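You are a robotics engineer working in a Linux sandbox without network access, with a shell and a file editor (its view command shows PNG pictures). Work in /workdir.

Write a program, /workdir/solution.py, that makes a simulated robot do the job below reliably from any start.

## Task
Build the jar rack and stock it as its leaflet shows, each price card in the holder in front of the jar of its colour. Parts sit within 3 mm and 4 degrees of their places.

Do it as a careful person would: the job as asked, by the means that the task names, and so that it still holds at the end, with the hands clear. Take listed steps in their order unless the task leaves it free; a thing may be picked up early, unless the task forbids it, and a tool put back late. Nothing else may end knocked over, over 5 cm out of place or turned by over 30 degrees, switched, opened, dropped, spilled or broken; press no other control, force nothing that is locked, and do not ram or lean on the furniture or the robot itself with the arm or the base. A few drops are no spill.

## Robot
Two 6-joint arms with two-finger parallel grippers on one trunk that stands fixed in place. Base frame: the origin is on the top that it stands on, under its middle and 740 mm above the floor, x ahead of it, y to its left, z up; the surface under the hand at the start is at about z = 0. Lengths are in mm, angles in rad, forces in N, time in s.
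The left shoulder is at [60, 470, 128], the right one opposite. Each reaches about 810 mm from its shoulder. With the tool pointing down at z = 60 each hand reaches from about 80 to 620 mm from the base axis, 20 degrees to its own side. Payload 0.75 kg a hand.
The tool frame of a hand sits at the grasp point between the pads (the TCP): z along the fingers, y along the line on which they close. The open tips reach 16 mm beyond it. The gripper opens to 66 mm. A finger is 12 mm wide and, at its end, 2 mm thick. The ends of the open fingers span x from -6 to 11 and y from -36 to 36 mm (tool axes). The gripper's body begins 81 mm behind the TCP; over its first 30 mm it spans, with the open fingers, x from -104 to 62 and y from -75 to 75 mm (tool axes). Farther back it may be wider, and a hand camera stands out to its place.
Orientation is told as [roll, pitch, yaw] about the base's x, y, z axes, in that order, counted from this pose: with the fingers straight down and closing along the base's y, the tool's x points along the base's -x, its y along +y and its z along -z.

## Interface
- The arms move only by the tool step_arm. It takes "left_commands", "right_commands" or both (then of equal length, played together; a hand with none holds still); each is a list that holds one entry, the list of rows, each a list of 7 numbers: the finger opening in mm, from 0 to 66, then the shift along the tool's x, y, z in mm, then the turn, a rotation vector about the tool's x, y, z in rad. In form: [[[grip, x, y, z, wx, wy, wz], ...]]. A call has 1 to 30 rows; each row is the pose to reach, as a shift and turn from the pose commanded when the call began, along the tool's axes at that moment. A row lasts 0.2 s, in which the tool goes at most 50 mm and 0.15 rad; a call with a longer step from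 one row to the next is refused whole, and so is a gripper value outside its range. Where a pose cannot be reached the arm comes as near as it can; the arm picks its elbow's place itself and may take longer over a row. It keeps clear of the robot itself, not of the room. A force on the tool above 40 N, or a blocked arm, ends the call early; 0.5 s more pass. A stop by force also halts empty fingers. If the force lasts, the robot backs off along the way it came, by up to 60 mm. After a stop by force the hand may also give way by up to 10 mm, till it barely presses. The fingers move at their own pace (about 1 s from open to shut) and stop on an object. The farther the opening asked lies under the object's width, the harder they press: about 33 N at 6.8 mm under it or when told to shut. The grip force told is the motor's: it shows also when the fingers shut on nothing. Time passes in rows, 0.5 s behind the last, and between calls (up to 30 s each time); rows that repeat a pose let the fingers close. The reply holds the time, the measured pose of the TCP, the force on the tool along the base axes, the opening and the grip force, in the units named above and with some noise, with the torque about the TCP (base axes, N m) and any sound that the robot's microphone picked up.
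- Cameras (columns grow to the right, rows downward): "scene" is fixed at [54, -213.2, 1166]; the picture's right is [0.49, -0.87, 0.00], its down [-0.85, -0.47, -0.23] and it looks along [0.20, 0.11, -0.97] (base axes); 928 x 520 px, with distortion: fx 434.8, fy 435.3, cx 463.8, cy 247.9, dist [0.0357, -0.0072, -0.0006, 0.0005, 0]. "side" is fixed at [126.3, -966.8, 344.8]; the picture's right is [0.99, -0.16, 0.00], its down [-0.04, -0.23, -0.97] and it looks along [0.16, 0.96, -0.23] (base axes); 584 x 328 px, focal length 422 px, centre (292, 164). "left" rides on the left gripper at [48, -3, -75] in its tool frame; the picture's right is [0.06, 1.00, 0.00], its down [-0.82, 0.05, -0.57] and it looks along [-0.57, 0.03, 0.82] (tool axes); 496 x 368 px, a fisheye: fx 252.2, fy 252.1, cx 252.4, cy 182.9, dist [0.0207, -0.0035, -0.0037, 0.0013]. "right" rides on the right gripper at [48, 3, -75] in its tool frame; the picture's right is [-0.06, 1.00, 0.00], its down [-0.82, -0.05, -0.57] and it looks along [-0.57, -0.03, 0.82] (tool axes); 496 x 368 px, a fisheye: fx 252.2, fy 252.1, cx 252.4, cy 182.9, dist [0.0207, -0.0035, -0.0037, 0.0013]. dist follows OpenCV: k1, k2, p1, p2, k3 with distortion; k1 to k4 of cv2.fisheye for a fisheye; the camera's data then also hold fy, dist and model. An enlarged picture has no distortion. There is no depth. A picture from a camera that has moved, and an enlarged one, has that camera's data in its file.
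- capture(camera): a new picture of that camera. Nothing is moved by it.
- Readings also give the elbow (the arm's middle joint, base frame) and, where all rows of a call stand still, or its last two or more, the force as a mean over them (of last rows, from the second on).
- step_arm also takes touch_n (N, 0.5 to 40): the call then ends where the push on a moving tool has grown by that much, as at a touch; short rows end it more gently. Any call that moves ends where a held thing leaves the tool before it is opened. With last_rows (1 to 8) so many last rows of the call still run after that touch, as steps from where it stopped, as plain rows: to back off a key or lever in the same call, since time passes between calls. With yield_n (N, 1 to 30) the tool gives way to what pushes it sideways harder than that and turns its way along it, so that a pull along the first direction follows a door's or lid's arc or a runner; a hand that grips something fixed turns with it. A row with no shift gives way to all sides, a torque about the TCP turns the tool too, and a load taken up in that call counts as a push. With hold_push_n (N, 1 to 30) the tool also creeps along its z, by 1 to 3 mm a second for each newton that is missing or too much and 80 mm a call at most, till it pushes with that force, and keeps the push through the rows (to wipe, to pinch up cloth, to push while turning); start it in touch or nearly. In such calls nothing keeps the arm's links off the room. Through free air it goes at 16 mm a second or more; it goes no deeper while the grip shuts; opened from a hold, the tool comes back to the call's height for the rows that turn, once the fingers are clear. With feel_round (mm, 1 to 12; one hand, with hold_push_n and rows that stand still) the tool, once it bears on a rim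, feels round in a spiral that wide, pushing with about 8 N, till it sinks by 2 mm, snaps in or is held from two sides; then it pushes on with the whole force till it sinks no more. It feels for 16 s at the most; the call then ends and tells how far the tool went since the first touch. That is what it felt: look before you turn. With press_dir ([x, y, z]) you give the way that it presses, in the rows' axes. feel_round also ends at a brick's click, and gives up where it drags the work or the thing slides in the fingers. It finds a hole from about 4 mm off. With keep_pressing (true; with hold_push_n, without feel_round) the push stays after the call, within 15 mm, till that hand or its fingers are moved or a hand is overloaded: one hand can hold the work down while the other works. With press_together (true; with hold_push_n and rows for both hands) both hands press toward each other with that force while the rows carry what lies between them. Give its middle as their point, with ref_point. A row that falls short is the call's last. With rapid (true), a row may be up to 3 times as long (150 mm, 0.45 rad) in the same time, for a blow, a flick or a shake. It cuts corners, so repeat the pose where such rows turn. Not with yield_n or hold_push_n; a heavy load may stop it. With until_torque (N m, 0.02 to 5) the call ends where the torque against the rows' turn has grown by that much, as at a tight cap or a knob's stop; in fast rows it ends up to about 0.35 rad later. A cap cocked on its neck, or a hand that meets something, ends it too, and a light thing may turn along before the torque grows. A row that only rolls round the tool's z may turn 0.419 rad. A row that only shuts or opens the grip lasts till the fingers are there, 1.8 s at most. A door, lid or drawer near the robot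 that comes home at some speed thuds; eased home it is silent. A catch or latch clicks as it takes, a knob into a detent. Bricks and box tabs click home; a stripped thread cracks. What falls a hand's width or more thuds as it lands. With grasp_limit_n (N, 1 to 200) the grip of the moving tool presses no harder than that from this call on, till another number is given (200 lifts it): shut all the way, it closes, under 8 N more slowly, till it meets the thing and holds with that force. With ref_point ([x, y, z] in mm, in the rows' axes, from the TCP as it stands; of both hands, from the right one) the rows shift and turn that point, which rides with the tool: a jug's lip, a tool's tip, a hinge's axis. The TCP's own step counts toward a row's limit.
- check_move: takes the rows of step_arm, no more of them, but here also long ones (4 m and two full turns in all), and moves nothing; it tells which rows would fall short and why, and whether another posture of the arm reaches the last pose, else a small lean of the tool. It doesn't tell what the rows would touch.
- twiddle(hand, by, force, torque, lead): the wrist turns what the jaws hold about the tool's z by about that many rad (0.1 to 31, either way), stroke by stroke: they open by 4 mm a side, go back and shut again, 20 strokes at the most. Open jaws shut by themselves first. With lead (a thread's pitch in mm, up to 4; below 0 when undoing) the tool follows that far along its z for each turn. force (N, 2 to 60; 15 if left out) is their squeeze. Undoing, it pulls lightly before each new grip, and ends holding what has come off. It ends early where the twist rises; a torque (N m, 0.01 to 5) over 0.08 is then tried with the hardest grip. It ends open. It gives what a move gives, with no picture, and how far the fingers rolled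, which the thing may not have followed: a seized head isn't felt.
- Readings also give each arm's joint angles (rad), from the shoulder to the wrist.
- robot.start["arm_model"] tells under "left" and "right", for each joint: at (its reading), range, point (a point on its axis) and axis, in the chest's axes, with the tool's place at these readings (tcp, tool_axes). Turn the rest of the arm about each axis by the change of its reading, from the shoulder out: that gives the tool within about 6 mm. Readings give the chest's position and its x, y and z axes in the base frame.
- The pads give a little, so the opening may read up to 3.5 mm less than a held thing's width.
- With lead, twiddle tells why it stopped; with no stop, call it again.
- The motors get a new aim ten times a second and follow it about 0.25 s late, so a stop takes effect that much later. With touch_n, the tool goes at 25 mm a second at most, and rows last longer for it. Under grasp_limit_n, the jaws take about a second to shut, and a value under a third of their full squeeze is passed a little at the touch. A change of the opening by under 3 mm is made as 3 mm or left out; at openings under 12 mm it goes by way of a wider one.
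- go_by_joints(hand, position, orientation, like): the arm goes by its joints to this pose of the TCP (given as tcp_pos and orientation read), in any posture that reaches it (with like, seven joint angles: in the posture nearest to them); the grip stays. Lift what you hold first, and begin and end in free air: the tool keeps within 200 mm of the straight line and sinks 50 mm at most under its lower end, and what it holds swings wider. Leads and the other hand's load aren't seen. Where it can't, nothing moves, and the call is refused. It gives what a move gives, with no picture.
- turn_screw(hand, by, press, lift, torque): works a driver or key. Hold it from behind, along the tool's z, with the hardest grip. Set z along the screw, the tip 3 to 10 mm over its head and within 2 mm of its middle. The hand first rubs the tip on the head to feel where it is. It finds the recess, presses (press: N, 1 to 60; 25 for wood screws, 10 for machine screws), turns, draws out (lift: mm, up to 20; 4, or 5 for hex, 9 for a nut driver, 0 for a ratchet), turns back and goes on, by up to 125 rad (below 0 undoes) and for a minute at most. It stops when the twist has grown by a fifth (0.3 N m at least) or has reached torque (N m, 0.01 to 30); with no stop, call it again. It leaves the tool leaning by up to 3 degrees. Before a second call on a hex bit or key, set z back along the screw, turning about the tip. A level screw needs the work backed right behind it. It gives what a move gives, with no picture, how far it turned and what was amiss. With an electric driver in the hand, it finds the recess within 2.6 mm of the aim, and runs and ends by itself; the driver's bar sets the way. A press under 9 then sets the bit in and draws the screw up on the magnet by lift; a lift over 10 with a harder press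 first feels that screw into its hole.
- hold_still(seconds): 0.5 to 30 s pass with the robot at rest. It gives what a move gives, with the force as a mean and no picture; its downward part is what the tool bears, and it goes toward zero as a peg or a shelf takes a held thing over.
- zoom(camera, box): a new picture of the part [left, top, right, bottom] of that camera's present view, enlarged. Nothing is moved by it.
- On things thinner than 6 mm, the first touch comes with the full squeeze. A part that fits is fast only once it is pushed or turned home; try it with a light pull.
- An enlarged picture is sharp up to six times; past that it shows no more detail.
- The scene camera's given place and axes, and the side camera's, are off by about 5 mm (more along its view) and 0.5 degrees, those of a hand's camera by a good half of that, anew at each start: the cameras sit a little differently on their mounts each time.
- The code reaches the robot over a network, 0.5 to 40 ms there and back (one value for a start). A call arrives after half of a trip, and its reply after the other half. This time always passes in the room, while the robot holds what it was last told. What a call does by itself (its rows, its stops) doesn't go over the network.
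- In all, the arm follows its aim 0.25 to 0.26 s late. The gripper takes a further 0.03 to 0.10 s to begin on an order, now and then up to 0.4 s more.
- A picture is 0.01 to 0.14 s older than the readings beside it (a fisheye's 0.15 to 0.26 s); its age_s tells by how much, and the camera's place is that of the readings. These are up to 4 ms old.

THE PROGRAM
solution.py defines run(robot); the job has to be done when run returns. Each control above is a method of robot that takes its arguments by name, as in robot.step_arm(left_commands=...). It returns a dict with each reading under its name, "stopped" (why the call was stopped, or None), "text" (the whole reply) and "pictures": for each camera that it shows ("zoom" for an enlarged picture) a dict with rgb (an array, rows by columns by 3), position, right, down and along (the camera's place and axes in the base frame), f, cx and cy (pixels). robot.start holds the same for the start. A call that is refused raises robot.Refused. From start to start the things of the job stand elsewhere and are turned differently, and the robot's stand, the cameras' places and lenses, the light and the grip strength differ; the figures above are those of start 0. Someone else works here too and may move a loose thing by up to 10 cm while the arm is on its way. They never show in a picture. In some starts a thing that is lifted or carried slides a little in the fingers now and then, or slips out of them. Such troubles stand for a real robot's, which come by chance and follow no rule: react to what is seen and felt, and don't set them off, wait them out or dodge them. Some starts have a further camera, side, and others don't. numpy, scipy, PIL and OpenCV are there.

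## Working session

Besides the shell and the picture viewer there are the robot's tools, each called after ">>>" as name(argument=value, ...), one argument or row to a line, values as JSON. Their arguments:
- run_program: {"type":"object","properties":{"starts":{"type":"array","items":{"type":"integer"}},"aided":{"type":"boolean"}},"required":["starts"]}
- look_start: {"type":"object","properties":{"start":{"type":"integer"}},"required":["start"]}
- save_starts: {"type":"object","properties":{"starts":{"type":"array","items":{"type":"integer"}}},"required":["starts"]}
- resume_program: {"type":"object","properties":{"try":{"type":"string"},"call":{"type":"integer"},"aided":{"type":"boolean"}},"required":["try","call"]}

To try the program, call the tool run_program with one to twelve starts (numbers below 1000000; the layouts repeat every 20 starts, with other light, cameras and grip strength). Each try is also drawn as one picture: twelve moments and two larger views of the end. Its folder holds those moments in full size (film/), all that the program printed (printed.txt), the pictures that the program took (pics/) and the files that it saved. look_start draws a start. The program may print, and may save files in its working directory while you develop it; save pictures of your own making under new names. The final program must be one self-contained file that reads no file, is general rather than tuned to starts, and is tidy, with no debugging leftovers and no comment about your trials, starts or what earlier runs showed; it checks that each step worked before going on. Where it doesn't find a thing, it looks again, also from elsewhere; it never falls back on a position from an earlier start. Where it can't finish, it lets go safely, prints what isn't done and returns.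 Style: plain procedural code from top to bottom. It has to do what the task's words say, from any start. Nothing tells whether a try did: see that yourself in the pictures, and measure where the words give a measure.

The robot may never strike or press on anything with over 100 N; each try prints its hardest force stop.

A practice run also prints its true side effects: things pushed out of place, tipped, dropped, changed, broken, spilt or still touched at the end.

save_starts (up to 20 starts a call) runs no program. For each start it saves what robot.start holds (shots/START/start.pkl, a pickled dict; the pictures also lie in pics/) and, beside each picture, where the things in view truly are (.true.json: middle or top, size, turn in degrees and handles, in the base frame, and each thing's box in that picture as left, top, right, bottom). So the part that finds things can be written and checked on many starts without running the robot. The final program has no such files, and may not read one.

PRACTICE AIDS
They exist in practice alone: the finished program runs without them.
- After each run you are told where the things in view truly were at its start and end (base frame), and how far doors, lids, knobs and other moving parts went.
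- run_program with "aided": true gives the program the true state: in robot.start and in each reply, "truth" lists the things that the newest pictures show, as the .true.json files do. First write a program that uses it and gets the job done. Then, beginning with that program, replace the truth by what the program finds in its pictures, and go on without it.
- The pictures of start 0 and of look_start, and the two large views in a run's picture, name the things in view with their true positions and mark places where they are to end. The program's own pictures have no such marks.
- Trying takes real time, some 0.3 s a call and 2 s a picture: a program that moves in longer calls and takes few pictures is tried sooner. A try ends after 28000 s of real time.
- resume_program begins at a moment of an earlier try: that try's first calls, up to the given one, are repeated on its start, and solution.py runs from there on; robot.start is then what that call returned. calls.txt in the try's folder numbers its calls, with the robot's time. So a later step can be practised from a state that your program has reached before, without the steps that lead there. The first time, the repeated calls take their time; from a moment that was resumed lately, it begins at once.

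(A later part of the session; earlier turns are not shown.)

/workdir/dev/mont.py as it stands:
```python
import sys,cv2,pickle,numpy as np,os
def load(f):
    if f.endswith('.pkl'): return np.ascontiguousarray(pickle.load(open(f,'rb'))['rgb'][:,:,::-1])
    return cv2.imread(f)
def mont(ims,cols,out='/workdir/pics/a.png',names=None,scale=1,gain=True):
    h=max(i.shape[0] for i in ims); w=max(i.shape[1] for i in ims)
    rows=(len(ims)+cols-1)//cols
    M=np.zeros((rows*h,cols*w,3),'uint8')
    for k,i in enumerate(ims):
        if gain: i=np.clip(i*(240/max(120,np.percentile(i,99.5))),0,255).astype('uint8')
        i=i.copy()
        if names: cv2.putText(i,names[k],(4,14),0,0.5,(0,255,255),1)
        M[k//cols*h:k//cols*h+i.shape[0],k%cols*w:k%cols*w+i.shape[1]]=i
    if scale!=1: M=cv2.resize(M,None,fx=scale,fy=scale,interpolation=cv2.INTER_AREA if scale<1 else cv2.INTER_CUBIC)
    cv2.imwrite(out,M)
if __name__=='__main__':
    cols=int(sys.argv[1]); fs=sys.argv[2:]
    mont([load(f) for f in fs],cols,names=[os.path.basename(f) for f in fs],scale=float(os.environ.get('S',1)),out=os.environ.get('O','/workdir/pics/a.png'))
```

```bash
cd /workdir; cat src/f_job.py src/z_dev.py
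```

```text
# ---------------------------------------------------------------- taking and seating

GRIPPED = np.array([0.004, 0.02, 0.004, 1.5, 0.3, 1.5])
CREEPING = np.array([0.003, 0.008, 0.003, 0.5, 0.1, 0.5])
SLID = np.array([0.015, 0.1, 0.015, 5, 0.4, 5])
ASTRAY = np.array([0.05, 0.05, 0.05, 4, 4, 3])
TAKEN_FROM = {}  # part -> what it last stood on, and its pose there


def sweep(hand, poses):
    """The balls of an arm at each of the poses, as one set."""
    middles, radii = arm_balls(links(hand, solve(hand, poses)[0]), ARMS[hand]['gap'], load_of(hand))
    return middles.reshape(-1, 3), np.tile(np.maximum(radii, 7), len(middles))


def make_way(robot, hand, poses):
    """Parks the other hand if it is near where this one has to go."""
    other, (middles, radii) = OTHER[hand], sweep(hand, poses)
    if not held_by(other) and apart(middles[None], radii, *present_balls(other))[0] < 30:
        park(robot, other)


def approach(robot, hand, poses):
    make_way(robot, hand, poses)
    try:
        travel(robot, hand, poses[0])
    except Setback:
        if held_by(OTHER[hand]):
            raise
        park(robot, OTHER[hand])
        travel(robot, hand, poses[0])


def clamp(hand, name):
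    """Makes a part ride on the hand, lined up with the pads that have shut on it."""
    if THINGS[name]['parent'] not in SIDE:
        TAKEN_FROM[name] = THINGS[name]['parent'], inv(where(THINGS[name]['parent'])) @ where(name)
    local = inv(where(hand)) @ where(name)
    if kind(name) == 'jar':
        across = np.cross(local[:3, 2], np.cross([0, 1, 0], local[:3, 2]))
    else:
        across = local[:3, np.abs(local[1, :3]).argmax()]
    local = nudge(np.r_[np.cross(across * np.sign(across[1]), [0, 1, 0]), 0, 0, 0]) @ local
    local[1, 3] = 0
    put(name, hand, local, GRIPPED * {'shelf': [8, 1, 1, 1, 1, 1], 'jar': [3, 0.6, 1, 1, 1, 1]}.get(kind(name), 1))


def stance(name):
    """Where a part is to be gripped: as it stands, but upright for a card that leans in its holder."""
    thing = THINGS[name]
    return where(thing['parent']) @ thing['local'] if thing['parent'] in ROWS and kind(name) == 'card' else where(name)


def close_on(robot, hand, name, hold):
    """Brings the open hand round a part, checking twice that it is still there, and shuts it."""
    grip(robot, hand, OPENING[kind(name)])
    approach(robot, hand, stance(name) @ hold @ np.array([BACK_OFF, np.eye(4)]))
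    for back, share in ((45, 1), (22, 0.3)):
        glide(robot, hand, stance(name) @ hold @ pose((0, 0, -back)), 2, 2)
        unsettle(name, share)
        share, count = agreement(inspect(robot, name, hand, 1.0), [name])
        if share < 0.4 and count > 3:
            raise Setback('the %s is not where it was' % name)
    glide(robot, hand, stance(name) @ hold @ pose((0, 0, -5)), 1.5, 2, 5)
    glide(robot, hand, stance(name) @ hold, 0.7 if kind(name) == 'card' else 1.0, 3, 3)
    log('at grip', name, turn_of(inv(where(name) @ hold) @ where(hand)) / DEG, (inv(where(name) @ hold) @ where(hand))[:3, 3])  # dev
    grip(robot, hand, 0)
    log('gap %.1f' % ARMS[hand]['gap'])  # dev
    if not -4 < ARMS[hand]['gap'] - WIDTH[kind(name)] < 2.5:
        gap = ARMS[hand]['gap']
        let_go(robot, hand, OPENING[kind(name)])
        raise Setback('the fingers shut to %.0f mm on the %s' % (gap, name))
    clamp(hand, name)


def let_go(robot, hand, opening):
    grip(robot, hand, opening)
    start = where(hand)
    for back in (20, 45):
        glide(robot, hand, start @ pose((0, 0, -back)), step=6)


def slides(hand, name):
    """Guesses at a held part's pose: as it was, sunk in the fingers, or turned between the pads."""
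    T = where(hand)
    local, down = inv(T) @ where(name), -T[2, :3] * [1, 0, 1]
    changes = [np.r_[0, angle, 0, down * sunk] for sunk, angle in ((0, 0), (12, 0), (24, 0), (5, 0.25), (5, -0.25), (5, 0.55), (5, -0.55))]
    return [None] + [(hand, nudge(change, UP * 7) @ local, SLID) for change in changes]


def check_load(robot, hand, name):
    """Checks by the fingers and the hand's camera that a part is still held, and how."""
    loosen(name, CREEPING)
    view = snap(robot, hand, apply(where(hand), np.array(list(itertools.product((-55, 45), (-45, 45), (0, 70))))), 0)
    dump([name])  # dev
    best = try_guesses(view, name, slides(hand, name))
    trace_fit(view, name)  # dev
    if ARMS[hand]['gap'] < WIDTH[kind(name)] - 4 or best is None and kind(name) in ('card', 'sign'):
        put(name, *TAKEN_FROM[name], ASTRAY)
        raise Setback('the %s has slipped out of the fingers' % name)
    if best != 0:
        print('The %s has slid in the fingers.' % name)
        log('SLID', best, ARMS[hand]['gap'], THINGS[name]['local'][:3, 3], STATE[AT[name]][:3] / DEG, STATE[AT[name]][3:])  # dev
    if best is None:
        loosen(name, 2 * SLID)


def lift(robot, hand, name):
    start = where(hand)
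    for height in (20, LIFT[kind(name)]):
        glide(robot, hand, shifted(start, UP * height), step=3 + height / 8)
    check_load(robot, hand, name)


def release(robot, hand, name, parent, local):
    k = kind(name)
    put(name, parent, local, SEATED[k] if parent else ON_TABLE * [1, 1, k != 'jar', 0.5, 0.5, 1])
    let_go(robot, hand, OPENING[k])


def pass_on(robot, giver, name, seat):
    """Passes a part from hand to hand in the air."""
    given, taker = inv(where(name)) @ where(giver), OTHER[giver]
    total, _, taken, T = plan_pass(name, giver, given[None], np.zeros(1), seat)
    if not np.isfinite(total):
        raise Setback('no way to pass the %s to the other hand' % name)
    approach(robot, giver, (T @ given)[None])
    check_load(robot, giver, name)
    inspect(robot, name, giver, 0.8, taker)
    close_on(robot, taker, name, taken)
    let_go(robot, giver, OPENING[kind(name)])
    check_load(robot, taker, name)


def rock(robot, hand, target, pivot):
    """Rocks a part that has caught in a funnel, pressing on it lightly."""
    changes = [np.r_[0, 0, 0.012 * np.sin(1.5 * a), 1.6 * np.cos(a), 1.6 * np.sin(a), 0] for a in np.arange(16) * np.pi / 4]
    steer(robot, hand, solve(hand, [nudge(change, pivot) @ target for change in changes] + [target])[0], 0)


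def lower(robot, hand, name, seat):
    """Lowers a hovering part into its seat. Where it catches, it is rocked, then lifted and tried
    a little to the side. Returns whether it has gone home."""
    goal, k, aside = seat @ inv(where(name)) @ where(hand), kind(name), np.zeros(3)

    def height():
        return (where(hand) - goal)[2, 3]

    for rim, aim in zip(RIMS[k], [below + 2 for below in RIMS[k][1:]] + [LAST_AIM[k]]):
        home = max(aim, 0) + (3 if aim == LAST_AIM[k] else 5)
        for attempt in range(6):
            if attempt:
                angle = attempt * (2.4 if k in ('panel', 'card', 'jar') else np.pi)
                aside = seat[:3, :3] @ [np.cos(angle), np.sin(angle), 0] * (0.5 + 0.25 * attempt)
                glide(robot, hand, shifted(where(hand), UP * (rim + 5 - height())), step=4, learning=0)
            glide(robot, hand, shifted(goal, aside + UP * (rim + 3)), 0.6, 5 if rim == RIMS[k][0] else 2, 4)
            log('  hover %.1f' % height(), (inv(seat) @ where(name))[:2, 3])  # dev
            before = np.inf
            while max(aim, 0) + 1.2 < height() < before - 2:
                before = height()
                glide(robot, hand, shifted(goal, aside + UP * max(aim, before - 9)), step=3, learning=0)
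                log('  sink %.1f' % height(), (inv(seat) @ where(name))[:2, 3])  # dev
                if max(home, before - 2) < height() < rim - 1.2:
                    rock(robot, hand, shifted(goal, aside + UP * max(aim, before - 12)), seat[:3, 3])
                    log('  sink r%.1f' % height(), (inv(seat) @ where(name))[:2, 3])  # dev
            if height() < max(rim - 5, home):
                break
        if height() > home:
            return False
    steer(robot, hand, [ARMS[hand]['q']], 0)
    return True


def set_down(robot, hand, name, parent, local):
    """Carries a held part to a place on the base or the table, lowers it there and lets go."""

    def hand_stations():
        return stations(name, where(parent) @ local) @ inv(where(name)) @ where(hand)

    approach(robot, hand, hand_stations())
    for station in (0, 1):
        glide(robot, hand, hand_stations()[station], 2, 2, 6)
        check_load(robot, hand, name)
        if parent:
            unsettle(parent, 1 if station == 0 else 0.2)
        way = hand_stations()
        seen = inspect(robot, name, parent, (1.2, 0.5)[station], OTHER[hand], sweep(hand, np.r_[way, way[2:] @ BACK_OFF]))
        if agreement(seen, [name])[0] < 0.35:
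            raise Setback('the %s is not where it should be in the hand' % name)
        if parent and agreement(seen, family(parent))[0] < 0.35:
            raise Setback('the %s is not where it was' % parent)
    home = lower(robot, hand, name, where(parent) @ local)
    if parent:
        unsettle(parent)
    if not home:
        glide(robot, hand, hand_stations()[0], 3, 2, 5)
        raise Setback('the %s does not go into its place' % name)
    release(robot, hand, name, parent, local)


def misfit(robot, name):
    """Measures how far a part is off its seat: its middle in mm, and its turn in degrees."""
    support, k = SEATS[name][0], kind(name)
    put(name, support, THINGS[name]['local'], SEATED[k] + np.array([0.015, 0.015, 0, 0.2, 0.2, 2]) * (0.25 if k == 'jar' else 1))
    helper = min(SIDE, key=lambda hand: norm((where(hand) - where(name))[:3, 3]))
    share, count = agreement(inspect(robot, name, support, 0.5 if k == 'card' else 0.9, helper), [name])
    log('seated', name, share, count, STATE[AT[name]][:3] / DEG, STATE[AT[name]][3:])  # dev
    if share < 0.4:
        raise Setback('the %s is not to be seen in its place' % name)
    error = nudge(STATE[AT[name]])
    middle = THINGS[name]['local'][:3, :3] @ SHAPES[name]['bounds'].mean(0)
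    return norm(apply(error, middle[None]) - middle), norm(turn_of(error)) / DEG


def sits(robot, name):
    """Whether a part is seen to sit in its place, with a margin."""
    if THINGS[name]['parent'] != SEATS[name][0]:
        return False
    off, turned = misfit(robot, name)
    if off > 2.5 or turned > 3:
        return False
    put(name, SEATS[name][0], THINGS[name]['local'], SEATED[kind(name)])
    return True


def take(robot, name):
    """Shuts the hand that suits best on a part, and returns that hand."""
    support, local = SEATS[name]
    cost, hand, hold = plan_take(name, stance(name), where(support) @ local)
    log('plan', name, cost, hand, hold if hold is None else hold[:3, 3])  # dev
    if not np.isfinite(cost):
        raise Setback('the %s is out of reach' % name)
    close_on(robot, hand, name, hold)
    return hand


def deliver(robot, name):
    """Brings a part from wherever it is to its seat, till it is seen to sit there."""
    support, local = SEATS[name]
    for _ in range(7):
        if sits(robot, name):
            return
        seat, hand = where(support) @ local, THINGS[name]['parent']
        if hand not in SIDE:
            only_leans = hand == support and kind(name) == 'card' and norm((where(name) - seat)[:3, 3]) < 2
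            hand = take(robot, name)
            if only_leans:
                release(robot, hand, name, support, local)
                continue
            lift(robot, hand, name)
        hold = inv(where(name)) @ where(hand)
        cost, turned = seat_cost(hand, name, seat, hold[None], -3.5)
        if np.isfinite(cost[0]):
            set_down(robot, hand, name, support, inv(where(support)) @ turned[0])
            continue
        spot = plan_rest(name, hand, hold, seat) if kind(name) in STANDS_ALONE else None
        if spot is not None:
            set_down(robot, hand, name, None, spot)
        else:
            pass_on(robot, hand, name, seat)
    raise Setback('the %s does not come to sit in its place' % name)


def set_aside(robot, name):
    """Puts a jar or a shelf on a free place of the table."""
    hand = THINGS[name]['parent']
    if hand is None:
        return
    if hand not in SIDE:
        hand = take(robot, name)
        lift(robot, hand, name)
    spot = plan_rest(name, hand, inv(where(name)) @ where(hand))
    if spot is None:
        raise Setback('there is no room to put the %s down' % name)
    set_down(robot, hand, name, None, spot)


def is_there(robot, name):
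    """Whether the scene camera finds nothing against the place where a thing is held to stand."""
    unsettle(name)
    share, count = agreement([look_at(robot, 'scene', name)], family(name))
    return share > 0.35 or count < 8


def review(robot, names=()):
    """Checks with the scene camera that the things on the table are in their places, and finds
    again those that have been moved."""
    shares = absorb(snap(robot, 'scene'))
    on_table = [name for name in THINGS if THINGS[name]['parent'] is None]
    seen = {name: agreement([shares], family(name)) for name in on_table}
    moved = [name for name in on_table if (name in names or seen[name][0] < 0.3 < 0.15 * seen[name][1]) and not is_there(robot, name)]
    if moved:
        log('moved', moved)  # dev
        for name in survey(robot, moved):
            print('The %s is not to be seen.' % name)


def find_again(robot, name):
    """Looks for a part that has gone astray: where it should be, in its seat, and where it stood before."""
    places = [(THINGS[name]['parent'], THINGS[name]['local']), SEATS[name], TAKEN_FROM.get(name, SEATS[name])]
    for parent, local in places:
        view = snap(robot, 'scene', apply(where(parent) @ local, SHAPES[name]['hull']), 15)
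        dump([name])  # dev
        best = try_guesses(view, name, [(parent, local, ASTRAY)])
        trace_fit(view, name)  # dev
        if best is not None:
            return True
    return kind(name) in STANDS_ALONE and not survey(robot, [name])


def recover(robot, name):
    """Brings the hands clear after a setback, and looks where things are now."""
    for hand in SIDE:
        if not held_by(hand) and clearance(hand, ARMS[hand]['q'], ARMS[hand]['gap'], scenery())[0] < 12:
            let_go(robot, hand, max(ARMS[hand]['gap'], OPENING[kind(name)]))
    if THINGS[name]['parent'] not in SIDE:
        for hand in SIDE:
            park(robot, hand)
    review(robot, [carrier(name), 'base'])
    if THINGS[name]['parent'] in THINGS and len(family(name)) == 1 and not find_again(robot, name):
        log('LOST', name)  # dev


def persist(robot, step, name):
    """Does a step on a part, and tries anew after each setback."""
    for attempt in range(5):
        try:
            if attempt:
                recover(robot, name)
            return step(robot, name)
        except Setback as setback:
            log('SETBACK', setback, traceback.extract_tb(setback.__traceback__)[-2].name)  # dev
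            print('Setback: %s.' % setback)
    raise Setback('the %s cannot be put in its place' % name)


def run(robot):
    if not resume(robot):  # dev
        begin(robot.start)
        rise(robot)
        log('missing', survey(robot, ['base', 'panel stand', 'card stand', 'sign stand', 'shelf 1', 'shelf 2'] + list(FOOTPRINT)[5:]))
        unpin()
        for hand in SIDE:
            calibrate(robot, hand)
        read_cards(robot)
    cards = [colour + ' card' for colour in SWEETS]
    for step, name in enumerate(list(SEATS)[:11] + cards + list(SEATS)[11:]):
        if step < DEV.get('step', 0): continue  # dev
        checkpoint(robot, step)  # dev
        if THINGS[name]['parent'] != SEATS[name][0]:
            review(robot)
        persist(robot, deliver, name)
    checkpoint(robot, 99)  # dev
    for _ in range(3):
        leaning = [card for card in cards if not persist(robot, sits, card)]
        for card in leaning:
            jar = card.replace('card', 'jar')
            persist(robot, set_aside, jar)
            persist(robot, deliver, card)
            persist(robot, deliver, jar)
        if not leaning:
            break
    for hand in SIDE:
        park(robot, hand)


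# ---- dev only
import time, pickle, os, traceback
np.set_printoptions(linewidth=200, suppress=True, precision=1)
DEV = dict(t0=time.time(), n=0, calls=0, file=None, pics=True, steer=[], truth=[])


def log(*a):
    text = '%4d %4.0f ' % (DEV['calls'], time.time() - DEV['t0']) + ' '.join('%.2f' % x if isinstance(x, float) else str(x) for x in a)
    print(text, file=DEV['file'], flush=True)


def trace(view, shares):
    DEV['n'] += 1
    DEV['last'] = view
    log('   pic', DEV['n'], view['camera'], 'f%.0f' % view['f'], ' '.join('%s %.2f/%.0f' % (k.replace('stand', 'st').replace(' ', ''), *v) for k, v in shares.items() if v[1] > 3))
    if DEV['pics']:
        im = view['image'][:, :, ::-1]
        im = np.ascontiguousarray(np.clip(im * (240 / max(120, np.percentile(im, 99.5))), 0, 255).astype('uint8'))
        if 'edges' in view:
            for u, m in zip(view['edges']['uv'], view['met']):
                cv2.circle(im, np.round(u).astype(int).tolist(), 1, (0, 255, 0) if m > 0.3 else (0, 0, 255), -1)
        cv2.imwrite('v%03d.jpg' % DEV['n'], im)


def trace_fit(view, name):
    before = STATE.copy(), RANDOM.bit_generator.state
    trace(view, fit(view, [name])[1])
    STATE[:] = before[0]


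def dump(names):
    pickle.dump((STATE, np.float32(COVARIANCE), THINGS, ARMS, CAMERAS, names, DEV['calls']), open('s%03d.pkl' % (DEV['n'] + 1), 'wb'))


def trace_steer(hand, Q, aims, sense=None):
    if Q is not None:
        DEV['steer'].append([hand, ARMS[hand]['q'], np.array(Q)[-2:], np.array(aims)[-1], sense, held_by(hand), DEV['calls']])
    else:
        DEV['steer'][-1] += [ARMS[hand]['q'], aims]


def trace_move(hand, reply, count):
    head = reply['text'].split('time_s')[0].strip()
    extra = [l for l in reply['text'].split('\n') if not l.startswith(('left_', 'right_', 'time_s', 'chest')) and 'joints allow' not in l and 'stops so far' not in l]
    if reply['stopped'] or extra:
        log('   move', hand, count, reply['stopped'], extra)


class Counted:
    def __init__(self, robot):
        self.robot, self.start, self.Refused = robot, robot.start, robot.Refused

    def __getattr__(self, key):
        def call(**kw):
            DEV['calls'] += 1
            t0 = time.time()
            reply = getattr(self.robot, key)(**kw)
            if reply.get('truth') and (not DEV['truth'] or DEV['truth'][-1][2] != reply['truth']):
                DEV['truth'].append((DEV['calls'], DEV['n'] + 1, reply['truth']))
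            DEV['real'] = DEV.get('real', 0) + time.time() - t0
            return reply
        return call


def checkpoint(robot, step):
    reply = note(robot.hold_still(seconds=0.5))
    pickle.dump((STATE, COVARIANCE, THINGS, ARMS, CAMERAS, DEV['calls'], DEV['n'], step, TAKEN_FROM), open('ck%04d.pkl' % DEV['calls'], 'wb'))
    log('CHECKPOINT')
    DEV['steps'] = DEV.get('steps', 0) + 1
    if DEV['steps'] > STEPS_MAX:
        raise RuntimeError('enough')


def resume(robot):
    if not RESUME:
        return False
    a, b, c, d, e, DEV['calls'], DEV['n'], DEV['step'], f = pickle.loads(RESUME)
    TAKEN_FROM.update(f)
    STATE[:], COVARIANCE[:] = a, b
    THINGS.update(c), ARMS.update(d), CAMERAS.update(e)
    return True


STEPS_MAX = 99
RESUME = None
real_run = run


def run(robot):
    DEV['file'] = open('log.txt', 'w')
    try:
        real_run(Counted(robot))
    except Exception:
        log(traceback.format_exc())
        print(traceback.format_exc().strip().split('\n')[-1])
    pickle.dump((STATE, COVARIANCE, THINGS, ARMS, CAMERAS), open('end.pkl', 'wb'))
    pickle.dump(DEV['steer'], open('steer.pkl', 'wb'))
    pickle.dump(DEV['truth'], open('truth.pkl', 'wb'))
    log('END', 'robot %.0f s, cpu %.0f s' % (DEV.get('real', 0), time.process_time()))
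```

```bash
cd /workdir; cat dev/build.py dev/ed.py dev/sm.sh dev/lg.sh dev/th.py dev/rp.py dev/fake.py; ls dev runs | head -150
```

```text
import sys,glob
s=''.join(open(f).read() for f in sorted(glob.glob('/workdir/src/[a-z]_*.py')))
import os
s=s.replace('STEPS_MAX = 99','STEPS_MAX = '+os.environ.get('N','99'))
if len(sys.argv)>1:
    import base64,zlib
    s=s.replace('RESUME = None','import base64, zlib\nRESUME = zlib.decompress(base64.b64decode(%r))'%base64.b64encode(zlib.compress(open(sys.argv[1],'rb').read())))
open('/workdir/solution.py','w').write(s)
import glob
def rep(a,b,n=1):
    fs=[f for f in glob.glob('/workdir/src/*.py') if a in open(f).read()]
    assert len(fs)==1,(len(fs),a[:80])
    s=open(fs[0]).read(); assert n==0 or s.count(a)==n,(s.count(a),a[:80])
    open(fs[0],'w').write(s.replace(a,b))
def fun(name,new):
    """replace a top-level function"""
    import re
    for f in glob.glob('/workdir/src/[a-y]_*.py'):
        s=open(f).read(); m=re.search(r'^def %s\(.*?(?=^\S|\Z)'%name,s.replace('\n\n\n','\n\n\n'),re.S|re.M) if ('\ndef %s('%name) in s else None
        if m:
            i=s.index('\ndef %s('%name)+1; j=s.find('\n\n\n',i); j=len(s)-1 if j<0 else j
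            open(f,'w').write(s[:i]+new.strip('\n')+s[j:] if new else s[:i-2]+s[j+1:]); return
    raise KeyError(name)
#!/bin/bash
# one line per part
awk -v a=${2:-0} -v b=${3:-99999} '$1+0>=a && $1+0<=b' /workdir/runs/$1/log.txt | grep -v "move.*stops so far\| pic \|inspect\|at grip\| find \| card [a-z]* [0-9] " | awk '{c=$1; $1=""; $2=""; s=$0;
 if ($3=="CHECKPOINT") {printf "\n%s:", c} else if ($3=="hover") {printf " h"} else if ($3=="sink") {printf "%s,", $4} else if ($3=="gap") {printf " g%s",$4} else {printf " |%s", substr(s,1,90)} }' | sed 's/  */ /g; s/\[ /[/g; s/ \]/]/g; s/seated [a-z]* [a-z0-9]* */S /g'; echo
#!/bin/bash
awk -v a=${2:-0} -v b=${3:-99999} '$1+0>=a && $1+0<=b' /workdir/runs/$1/log.txt | grep -v "move.*stops so far\| pic \|CHECK" | cut -c1-130 | awk '{ $2=""; printf "%s |", $0; if ($0 ~ /seated|SETB/) print "" }' | sed 's/  */ /g; s/inspect [a-z]* [a-z0-9]* */i/g'; echo
import sys,pickle
run,key=sys.argv[1:3]; a,b=(map(int,sys.argv[3:5]) if len(sys.argv)>3 else (0,9999))
last=None; out=[]
for c,n,tr in pickle.load(open('/workdir/runs/%s/truth.pkl'%run,'rb')):
    v=[([int(u) for u in x['centre']],int(x['yaw']),x['tilt']) for x in tr if key in x['name']]
    if v and v!=last and a<=c<=b: out.append('%d:%s'%(c,str(v)[1:-1].replace(' ','')))
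    last=v or last
print(' '.join(out))
from common import *
def log(*a): print(*a)
def trace(*a): pass
def dump(*a): pass
def load_pic(run,i):
    f=glob.glob(f'/workdir/runs/{run}/pics/%03d_*.png'%i)[0]; p=json.load(open(f[:-3]+'json')) if os.path.exists(f[:-3]+'json') else {}
    return p,cv2.imread(f)[:,:,::-1]
def load_state(f):
    a=pickle.load(open('/workdir/runs/'+f,'rb')); STATE[:],COVARIANCE[:]=a[:2]
    for d,s in zip((THINGS,ARMS,CAMERAS),a[2:5]): d.clear(); d.update(s)
    return a
def overlay(view,z=1,crop=False):
    im=view['image'][:,:,::-1]; im=np.ascontiguousarray(np.clip(im*(240/max(120,np.percentile(im,99.5))),0,255).astype('uint8'))
    im=cv2.resize(im,None,fx=z,fy=z,interpolation=cv2.INTER_CUBIC)
    if 'edges' in view:
        U=(view['edges']['uv']+.5)*z-.5
        for u,m in zip(U,view['met']): cv2.circle(im,np.round(u).astype(int).tolist(),1,(0,255,0) if m>0.3 else (0,0,255),-1)
        if crop and len(U):
            a=(U.min(0)-25).clip(0).astype(int); b=(U.max(0)+25).astype(int); im=im[a[1]:b[1],a[0]:b[0]]
    return im
_PF={}
def pic_files(run):
    if run not in _PF:
        calls=[int(l.split()[0]) for l in open(f'/workdir/runs/{run}/calls.txt') if l.split() and l.split()[-1] in('zoom','capture')]
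        fs=[f for f in sorted(glob.glob(f'/workdir/runs/{run}/pics/*.png'),key=lambda f:int(os.path.basename(f).split('_')[0])) if not os.path.basename(f).startswith('000')]
        assert len(calls)==len(fs),(len(calls),len(fs))
        _PF[run]=dict(zip(calls,fs))
    return _PF[run]
def pic_log(run):
    return [(int(l.split()[3]),l.split()[4],float(l.split()[5][1:]),l) for l in open(f'/workdir/runs/{run}/log.txt') if l.split()[2:3]==['pic']]
def get_view(run,n,camera):
    a=load_state(f'{run}/s%03d.pkl'%n); f=pic_files(run)[a[6]]
    p=json.load(open(f[:-3]+'json')); p['rgb']=cv2.imread(f)[:,:,::-1]
    return make_view(camera,p)
import sys,ast,builtins
src=open('/workdir/solution.py').read(); tree=ast.parse(src)
top=set(dir(builtins))
def bound(n):
    s=set()
    for x in ast.walk(n):
        if isinstance(x,ast.Name) and isinstance(x.ctx,(ast.Store,ast.Del)): s.add(x.id)
        elif isinstance(x,ast.arg): s.add(x.arg)
        elif isinstance(x,(ast.FunctionDef,ast.ClassDef)): s.add(x.name)
        elif isinstance(x,ast.alias): s.add((x.asname or x.name).split('.')[0])
        elif isinstance(x,ast.ExceptHandler) and x.name: s.add(x.name)
    return s
for n in tree.body: top|= {n.name} if isinstance(n,(ast.FunctionDef,ast.ClassDef)) else bound(n)
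used=set()
for n in tree.body:
    b=bound(n); loads={x.id for x in ast.walk(n) if isinstance(x,ast.Name) and isinstance(x.ctx,ast.Load)}; used|=loads
    for u in loads-b-top: print('undefined',u,'in',getattr(n,'name',n.lineno))
    if isinstance(n,ast.FunctionDef):
        for u in b-loads-{n.name,'_'}: print('unused local',u,'in',n.name)
print('unused top',top-used-set(dir(builtins)))
dev:
armerr.py
armerr2.py
ba.pkl
ba.py
ba2.py
base0.py
base1.py
build.py
common.py
ed.py
fake.py
feas.py
guard.py
jid.py
lay.py
lg.sh
mont.py
probe.py
rect.py
rect2.py
rp.py
s001.pkl
s002.pkl
slid.py
sm.sh
t1.py
t2.py
t3.py
t4.py
t5.py
tdet.py
th.py
v001.jpg
v002.jpg
vis0.py

runs:
002_start1
003_start1
004_start1
005_start0
005_start7
006_start0
007_start0
007_start7
008_start6
009_start2
009_start6
010_start2
010_start21
010_start43
011_start2
011_start21
011_start43
012_start2
012_start21
013_start2
014_start2
015_start2
016_start2
016_start6
017_start2
017_start6
018_start2
019_start2
019_start6
020_start2
021_start2
022_start2
023_start0
023_start1
023_start2
023_start6
024_start0
024_start10
024_start11
024_start12
024_start13
024_start15
024_start2
024_start3
024_start4
024_start5
024_start8
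024_start9
025_start9
```

View /workdir/start0/pics/000_scene.png

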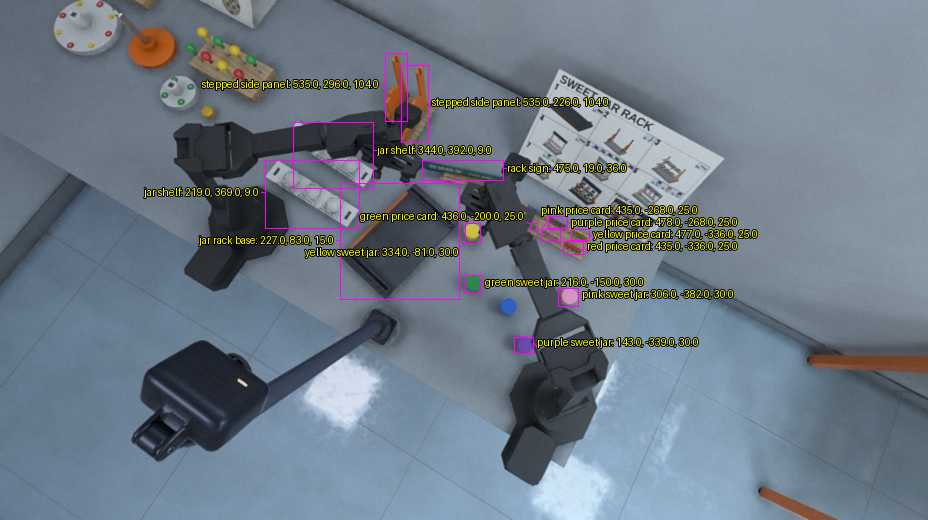

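```bash
cd /workdir; cat dev/common.py dev/tdet.py dev/feas.py dev/lay.py; ls shots | head -50; ls shots/0 shots/0/pics; python3 -c "
import json
d=json.load(open('shots/0/pics/000_scene.true.json'))
for x in (d if isinstance(d,list) else d['things']): print(x)
" | cut -c1-260
```

```text
import sys,time,glob,json,pickle,os
sys.path.insert(0,'/workdir/dev')
from mont import mont
for f in sorted(glob.glob('/workdir/src/[a-z]_*.py')): exec(compile(open(f).read(),f,'exec'))
np.set_printoptions(linewidth=200,suppress=True,precision=2)
_s=open('/workdir/dev/feas.py').read(); exec(_s[_s.index('def truth'):_s.index('if __name__')])
from common import *
SPEC={'base':(['dark'],290,170,18),'shelf':(['white'],280,58,8),'panel stand':(['wood','orange'],120,165,15),'sign stand':(['wood','teal'],140,44,15),'card stand':(['wood','red','yellow','green','pink','purple','blue'],205,67,12)}
for c in UPPER_ROW+LOWER_ROW: SPEC[c+' jar']=([c],36,36,58)
for s in range(20):
    st=pickle.load(open(f'/workdir/shots/{s}/start.pkl','rb')); begin(st); v=make_view('scene',st['pictures']['scene']); tr=truth(s); line=''; t=time.time()
    for n,sp in SPEC.items():
        ks=patches(v,*sp)
        for m in [m for m in tr if m==n or (n=='shelf' and 'shelf' in m)]:
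            T=tr[m]; yaw=np.arctan2(T[1,0],T[0,0])
            hit=[i for i,k in enumerate(ks) if np.hypot(k[1]-T[0,3],k[2]-T[1,3])<30 and (sp[1]==sp[2] or abs(np.sin(k[3]-yaw))<0.15)]
            line+=' %s:'%m[:3]+('%d/%.0f'%(hit[0],ks[hit[0]][0]*10) if hit else '---')
    print(s,line,'%.1f'%(time.time()-t),CAMERAS['scene']['gain'])
import sys,time,glob,json
exec(open('/workdir/src/a_core.py').read()+open('/workdir/src/c_plan.py').read())
np.set_printoptions(linewidth=200,suppress=True,precision=1)
def truth(start):
    T={}
    for f in sorted(glob.glob(f'/workdir/shots/{start}/pics/*.true.json')):
        for t in json.load(open(f))['things']: T[(t['name'],tuple(t['centre']))]=t
    out={}
    for t in T.values():
        n=t['name']; w=n.split()
        k='base' if 'base' in n else 'panel' if 'panel' in n else 'shelf' if 'shelf' in n else 'sign' if 'sign' in n else w[0]+(' jar' if 'jar' in n else ' card')
        if k in('panel','shelf'): k+=' 2' if k+' 1' in out else ' 1'
        out[k]=flat(*t['centre'][:2],t['foot_top_z'][0],t['yaw']*DEG)
    mid=lambda a,b:pose((out[a][:3,3]+out[b][:3,3])/2*[1,1,0],out[a][:3,:3])
    out['panel stand']=mid('panel 1','panel 2'); out['sign stand']=mid('sign','sign'); out['card stand']=mid('pink card','purple card')
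    out['blue card']=out['card stand']@flat(-68,21,8)
    return out
if __name__=='__main__':
  print({k:len(v[0]) for k,v in GRIPS.items()},{k:len(S['hull']) for k,S in SHAPES.items()})
  for s in range(20):
    THINGS.clear(); t0=time.time()
    for n,T in truth(s).items(): put(n,None,T,[1]*6)
    line=''; used=set()
    for step in SEATS:
        for names,local in step:
            seat=where('base')@local; res=[]
            for n in names:
                if n in used: continue
                G,c=GRIPS[kind(n)]
                tk={h:take_cost(h,n,where(n),G) if n in THINGS else np.zeros(len(G)) for h in SIDE}; st={h:seat_cost(h,n,seat,G)[0] for h in SIDE}
                res.append((min((c+tk[h]+st[h]).min() for h in SIDE),min((c+tk[h]).min()+(c+st[OTHER[h]]).min() for h in SIDE),min((c+tk[h]).min() for h in SIDE),n))
            d,ho,tk,n=min(res)
            used.add(n); put(n,'base',local,[1]*6)
            line+=' %s%s'%(kind(n)[:2],'%.0f'%d if d<8 else '[%.0f/%.0f/%.0f]'%(d,ho,tk))
    print(s,line,'%.0fs'%(time.time()-t0),flush=True)
from ba import *
P,_,_=pickle.load(open('ba.pkl','rb'))
ims=[]
for s in range(20):
    tr=truth(s); im=np.full((480,340,3),255,'uint8')
    f=lambda p:(int((p[0]+60)*0.4),int((600-p[1])*0.38))
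    Ms=shapes(P)
    for k,T in tr:
        for pc in Ms[k]:
            V=pc['V']@T[:3,:3].T+T[:3,3]
            c=COLOURS.get(MATS[pc['mat']],{'white':(200,200,200),'dark':(60,60,60),'black':(0,0,0)}.get(MATS[pc['mat']]))
            if k.endswith('stand'): cv2.polylines(im,[cv2.convexHull(np.array([f(p) for p in V]))],True,c[::-1])
            else: cv2.fillConvexPoly(im,cv2.convexHull(np.array([f(p) for p in V])),c[::-1])
    for y in(470,-470):
        cv2.circle(im,f((60,y)),20,(0,0,0)); cv2.ellipse(im,f((60,y)),(int(581*.4),int(581*.38)),0,0,360,(200,150,150))
    cv2.putText(im,str(s),(5,20),0,0.7,(0,0,255),2); cv2.rectangle(im,(0,0),(339,479),(0,0,0))
    ims.append(im)
mont(ims[:10],5,gain=False); mont(ims[10:],5,gain=False,out='/workdir/pics/b.png')
0
1
10
11
12
13
14
15
16
17
18
19
2
3
4
5
6
7
8
9
shots/0:
pics
start.pkl

shots/0/pics:
000_left.json
000_left.png
000_left.true.json
000_right.json
000_right.png
000_right.true.json
000_scene.json
000_scene.png
000_scene.true.json
000_side.json
000_side.png
000_side.true.json
{'name': 'jar rack base', 'centre': [227.0, 83.0, 15.0], 'size': [290.0, 170.0, 30.0], 'yaw': 167.0, 'tilt': 0, 'foot_top_z': [0.0, 30.0], 'box': [340, 183, 459, 299]}
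{'name': 'stepped side panel', 'centre': [535.0, 296.0, 104.0], 'size': [8.0, 150.0, 187.0], 'yaw': -90.0, 'tilt': 0, 'foot_top_z': [10.0, 197.0], 'box': [385, 53, 407, 121]}
{'name': 'stepped side panel', 'centre': [535.0, 226.0, 104.0], 'size': [8.0, 150.0, 187.0], 'yaw': -90.0, 'tilt': 0, 'foot_top_z': [10.0, 197.0], 'box': [401, 65, 428, 142]}
{'name': 'jar shelf', 'centre': [219.0, 369.0, 9.0], 'size': [280.0, 58.0, 18.0], 'yaw': -92.0, 'tilt': 0, 'foot_top_z': [0.0, 18.0], 'box': [265, 160, 359, 228]}
{'name': 'jar shelf', 'centre': [344.0, 392.0, 9.0], 'size': [280.0, 58.0, 18.0], 'yaw': -94.0, 'tilt': 0, 'foot_top_z': [0.0, 18.0], 'box': [293, 122, 373, 188]}
{'name': 'rack sign', 'centre': [475.0, 19.0, 36.0], 'size': [280.0, 4.0, 55.0], 'yaw': -73.0, 'tilt': 0, 'foot_top_z': [8.0, 63.0], 'box': [422, 160, 503, 180]}
{'name': 'red sweet jar', 'centre': [320.0, -274.0, 30.0], 'size': [41.0, 41.0, 60.0], 'yaw': -97.0, 'tilt': 0, 'foot_top_z': [0.0, 60.0]}
{'name': 'red price card', 'centre': [435.0, -336.0, 25.0], 'size': [50.0, 2.0, 34.0], 'yaw': -90.0, 'tilt': 4, 'foot_top_z': [8.0, 42.0], 'box': [563, 241, 583, 254]}
{'name': 'yellow sweet jar', 'centre': [334.0, -81.0, 30.0], 'size': [41.0, 41.0, 60.0], 'yaw': -112.0, 'tilt': 0, 'foot_top_z': [0.0, 60.0], 'box': [465, 223, 480, 243]}
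{'name': 'yellow price card', 'centre': [477.0, -336.0, 25.0], 'size': [50.0, 2.0, 34.0], 'yaw': -90.0, 'tilt': 4, 'foot_top_z': [8.0, 42.0], 'box': [571, 229, 589, 240]}
{'name': 'green sweet jar', 'centre': [216.0, -150.0, 30.0], 'size': [41.0, 41.0, 60.0], 'yaw': -72.0, 'tilt': 0, 'foot_top_z': [0.0, 60.0], 'box': [465, 275, 481, 293]}
{'name': 'green price card', 'centre': [436.0, -200.0, 25.0], 'size': [50.0, 2.0, 34.0], 'yaw': -90.0, 'tilt': 4, 'foot_top_z': [8.0, 42.0], 'box': [530, 223, 537, 230]}
{'name': 'purple sweet jar', 'centre': [143.0, -339.0, 30.0], 'size': [41.0, 41.0, 60.0], 'yaw': -73.0, 'tilt': 0, 'foot_top_z': [0.0, 60.0], 'box': [514, 337, 533, 353]}
{'name': 'purple price card', 'centre': [478.0, -268.0, 25.0], 'size': [50.0, 2.0, 34.0], 'yaw': -90.0, 'tilt': 4, 'foot_top_z': [8.0, 42.0], 'box': [548, 216, 567, 228]}
{'name': 'pink sweet jar', 'centre': [306.0, -382.0, 30.0], 'size': [41.0, 41.0, 60.0], 'yaw': -84.0, 'tilt': 0, 'foot_top_z': [0.0, 60.0], 'box': [558, 288, 578, 306]}
{'name': 'pink price card', 'centre': [435.0, -268.0, 25.0], 'size': [50.0, 2.0, 34.0], 'yaw': -90.0, 'tilt': 4, 'foot_top_z': [8.0, 42.0], 'box': [541, 229, 560, 241]}
```

```bash
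cd /workdir; cat dev/guard.py dev/probe.py; grep -h "move" runs/024_*/log.txt | grep -v "stops so far" | cut -c1-260 | awk '{$1="";$2="";print}' | sed 's/[0-9]\+/N/g' | sort | uniq -c | sort -rn | head -20; cat runs/025_start9/printed.txt | cut -c1-250 | head -40
```

```text
import sys; sys.path.insert(0,'/workdir/dev')
exec(open('/workdir/dev/rp.py').read())
import re,collections
REC=pickle.load(open('runs/025_start9/rec.pkl','rb'))
STATE[:]=0
E=[];OK=[]
for tag,hand,Q,gap,oq,ogap,text in REC:
    m=re.search(r'\(row (\d+): ([^;]*);',text)
    if not m: OK.append((tag,Q[-1],gap,oq,ogap)); continue
    i=int(m.group(1))-1
    E.append((tag,m.group(2),Q[max(i-1,0)],Q[i],gap,oq,ogap))
NAMES=['up']*len(UPPER_BALLS)+['fore']*len(FOREARM_BALLS)+['finger']*(2*len(FINGER))+['rail']*30+['bar']*14+['cam']*4+['mid']+['motor']*3+['wrist']*2
if __name__=='__main__':
    print(collections.Counter((e[0],e[1]) for e in E),collections.Counter(o[0] for o in OK))
    R=collections.defaultdict(list)
    for tag,why,qa,qb,gap,oq,ogap in E:
        if 'other' in why:
            m,r=arm_balls(links('left',qa),gap); m2,r2=arm_balls(links('right',oq),ogap)
            D=cdist(m[0],m2[0])-r[:,None]-r2; i,j=np.unravel_index(D.argmin(),D.shape)
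            R[tuple(sorted((NAMES[i],NAMES[j])))].append(round(D.min()))
    for k,v in R.items(): print(k,sorted(v))
    R=collections.defaultdict(list)
    for tag,why,qa,qb,gap,oq,ogap in E:
        if 'body' in why and tag=='body':
            m,r=arm_balls(links('left',qa),gap); m=m[0]
            d=np.array([distance(m[i][None,None],r[i:i+1],ROOM[6:])[0] for i in range(12,len(r))])
            D=cdist(m[12:],m[:4])-r[12:,None]-r[:4]
            if d.min()<D.min(): R[NAMES[12+d.argmin()],'foot'].append(round(d.min()))
            else: R[NAMES[12+D.min(1).argmin()],'up%d'%D.min(0).argmin()].append(round(D.min()))
    for k,v in R.items(): print(k,sorted(v))
import sys,glob,base64,zlib,pickle
# usage: probe.py state.pkl body.py  -> solution.py
s=''.join(open(f).read() for f in sorted(glob.glob('/workdir/src/[a-z]_*.py')))
a=pickle.load(open(sys.argv[1],'rb'))[:5]
s+='\nimport base64,zlib\nPST=pickle.loads(zlib.decompress(base64.b64decode(%r)))\n'%base64.b64encode(zlib.compress(pickle.dumps(a)))
s+='''
def real_run(robot):
    STATE[:], COVARIANCE[:] = PST[:2]
    THINGS.update(PST[2]), ARMS.update(PST[3]), CAMERAS.update(PST[4])
    note(robot.start)
'''+''.join('    '+l for l in open(sys.argv[2]))
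open('/workdir/solution.py','w').write(s)
     20   move left N None ["left hand out of reach, approached as far as the arm can: row N (row N: the arm would meet the robot's body; short by N.N mm and N.N rad)"]
     10   move left N None ['left hand out of reach, approached as far as the arm can: row N (row N: the arm would meet the other arm; short by N.N mm and N.N rad)']
      6   moved ['base']
      2   move left N stopped in row N (left hand): the held thing left the tool; the commanded pose is now the measured one ['stopped in row N (left hand): the held thing left the tool; the commanded pose is now the measured one']
      1   moved ['shelf N']
      1   move right N stopped in row N (right hand): the force on the tool passed its limit at N N (the readings are from after the stop); the commanded pose is now the measured one ['stopped in row N (right hand): the force on the tool passed its limit a
      1   move right N None ['right hand out of reach, approached as far as the arm can: row N (row N: joint N at its end (N is at the shoulder); short by N.N mm and N.N rad)']
```

```bash
cd /workdir; dev/sm.sh 024_start9 | cut -c1-900 | tail -5; dev/sm.sh 024_start4 | cut -c1-900 | tail -3
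```

```text
 | missing []
58: | plan panel 2 7.36 left [0. 17.3 76.5] g7.1 | SLID 5 7.10 [-61.1 0.1 56.1] [-0.1 13.2 0.] [-0.4 -1.2 -4.6] g7.1 | move left 4 None ['left hand out of reach, approached as far as the arm can: row 2 (row | move left 7 None ['left hand out of reach, approached as far as the arm can: row 2 (row | SETBACK the left hand was stopped on its way steer | move left 4 None ['left hand out of reach, approached as far as the arm can: row 1 (row | move left 8 None ['left hand out of reach, approached as far as the arm can: row 2 (row | SETBACK the left hand was stopped on its way steer | move left 4 None ['left hand out of reach, approached as far as the arm can: row 1 (row | move left 8 None ['left hand out of reach, approached as far as the arm can: row 3 (row | SETBACK the left hand was stopped on its way steer | move left 4 None ['left hand out of reach, approached as far as the arm can: row 1
56: | plan panel 2 7.18 left [0. 3.2 72.8] g7.1 g7.1 | SLID None 7.10 [44. 0. 163.9] [0. 0. 0.] [0. 0. 0.] h9.8,1.2,-0.3, | S 0.90 170.00 [0.5 0.2 -0.] [-0.1 -0.2 0.3]
122: | plan panel 1 3.05 left [0. 63.1 156.9] g7.1 | SLID None 7.10 [-82. 0. 146.] [-0.2 0.9 -0.] [-1.2 -0.1 2.1] h9.4,-0.6, | S 0.72 146.60 [0.3 0.1 -0.] [-0.1 0.2 -1.3]
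161: | plan shelf 1 4.24 left [3.5 0. 18.1] | move left 3 None ["left hand out of reach, approached as far as the arm can: row 2 (row | move left 3 None ["left hand out of reach, approached as far as the arm can: row 2 (row | move left 3 None ["left hand out of reach, approached as far as the arm can: row 3 (row | move left 6 None ["left hand out of reach, approached as far as the arm can: row 3 (row | SETBACK the left hand was stopped on its way steer | plan shelf 1 4.58 left [3.5 0. 18.1] | move left 20 None ["left hand out of reach, approached as far as the arm can: row 19 (ro | move left 3 None ["left hand out of reach, approached as far as the arm can: row 2 (row | move left 3 None ["left hand out of reach, approached as far as the arm can: row 2 (row | move left 6 None ["left hand out of reach, approached as far as the arm can: row 3 (row | SETBACK the left hand was stopped on its 
```

```bash
cd /workdir; OMP_NUM_THREADS=1 python3 dev/guard.py
```

```text
Counter({('body', "the arm would meet the robot's body"): 104, ('other', 'the arm would meet the other arm'): 41, ('body', 'joint 6 at its end (1 is at the shoulder)'): 1}) Counter({'other': 232, 'body': 30})
('finger', 'mid') [-16]
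('finger', 'motor') [-33, -31, -30, -18, -7, -6, -3]
('bar', 'finger') [-24, -23, -21, -21, -19, -13, -4]
('cam', 'finger') [-15, -11, -8, -6, 7]
('bar', 'motor') [-8]
('rail', 'wrist') [-4, 0]
('bar', 'rail') [-17]
('finger', 'rail') [-4]
('finger', 'wrist') [-8]
('motor', 'wrist') [-3, -3, -3, -3, 0, 2, 5]
('cam', 'motor') [-35]
('cam', 'wrist') [-15, -5, -4]
('finger', 'finger') [-14]
('bar', 'cam') [-7]
('cam', 'rail') [-18]
('cam', 'cam') [-15]
('finger', 'foot') [-28, -25, -23, -23, -23, -22, -22, -21, -20, -20, -19, -19, -18, -18, -17, -17, -17, -17, -16, -16, -16, -15, -15, -15, -14, -14, -13, -13, -12, -12, -12, -12, -11, -10, -10, -10, -10, -10, -10, -10, -9, -9, -9, -9, -9, -9, -8, -8, -8, -8, -8, -8, -8, -8, -7, -7, -7, -7, -6, -6, -6, -5, -5, -4, -4, -4, -4, -4, -4, -4, -3, 0, 0, 0, 1, 1, 1, 1, 1, 2, 2, 2, 2, 5, 7, 8, 14, 17, 19, 24, 30, 33, 36, 38, 40, 40, 40, 40]
('motor', 'foot') [-18]
('rail', 'foot') [-18]
('bar', 'foot') [-15, -8]
('cam', 'foot') [-28, -20]
```

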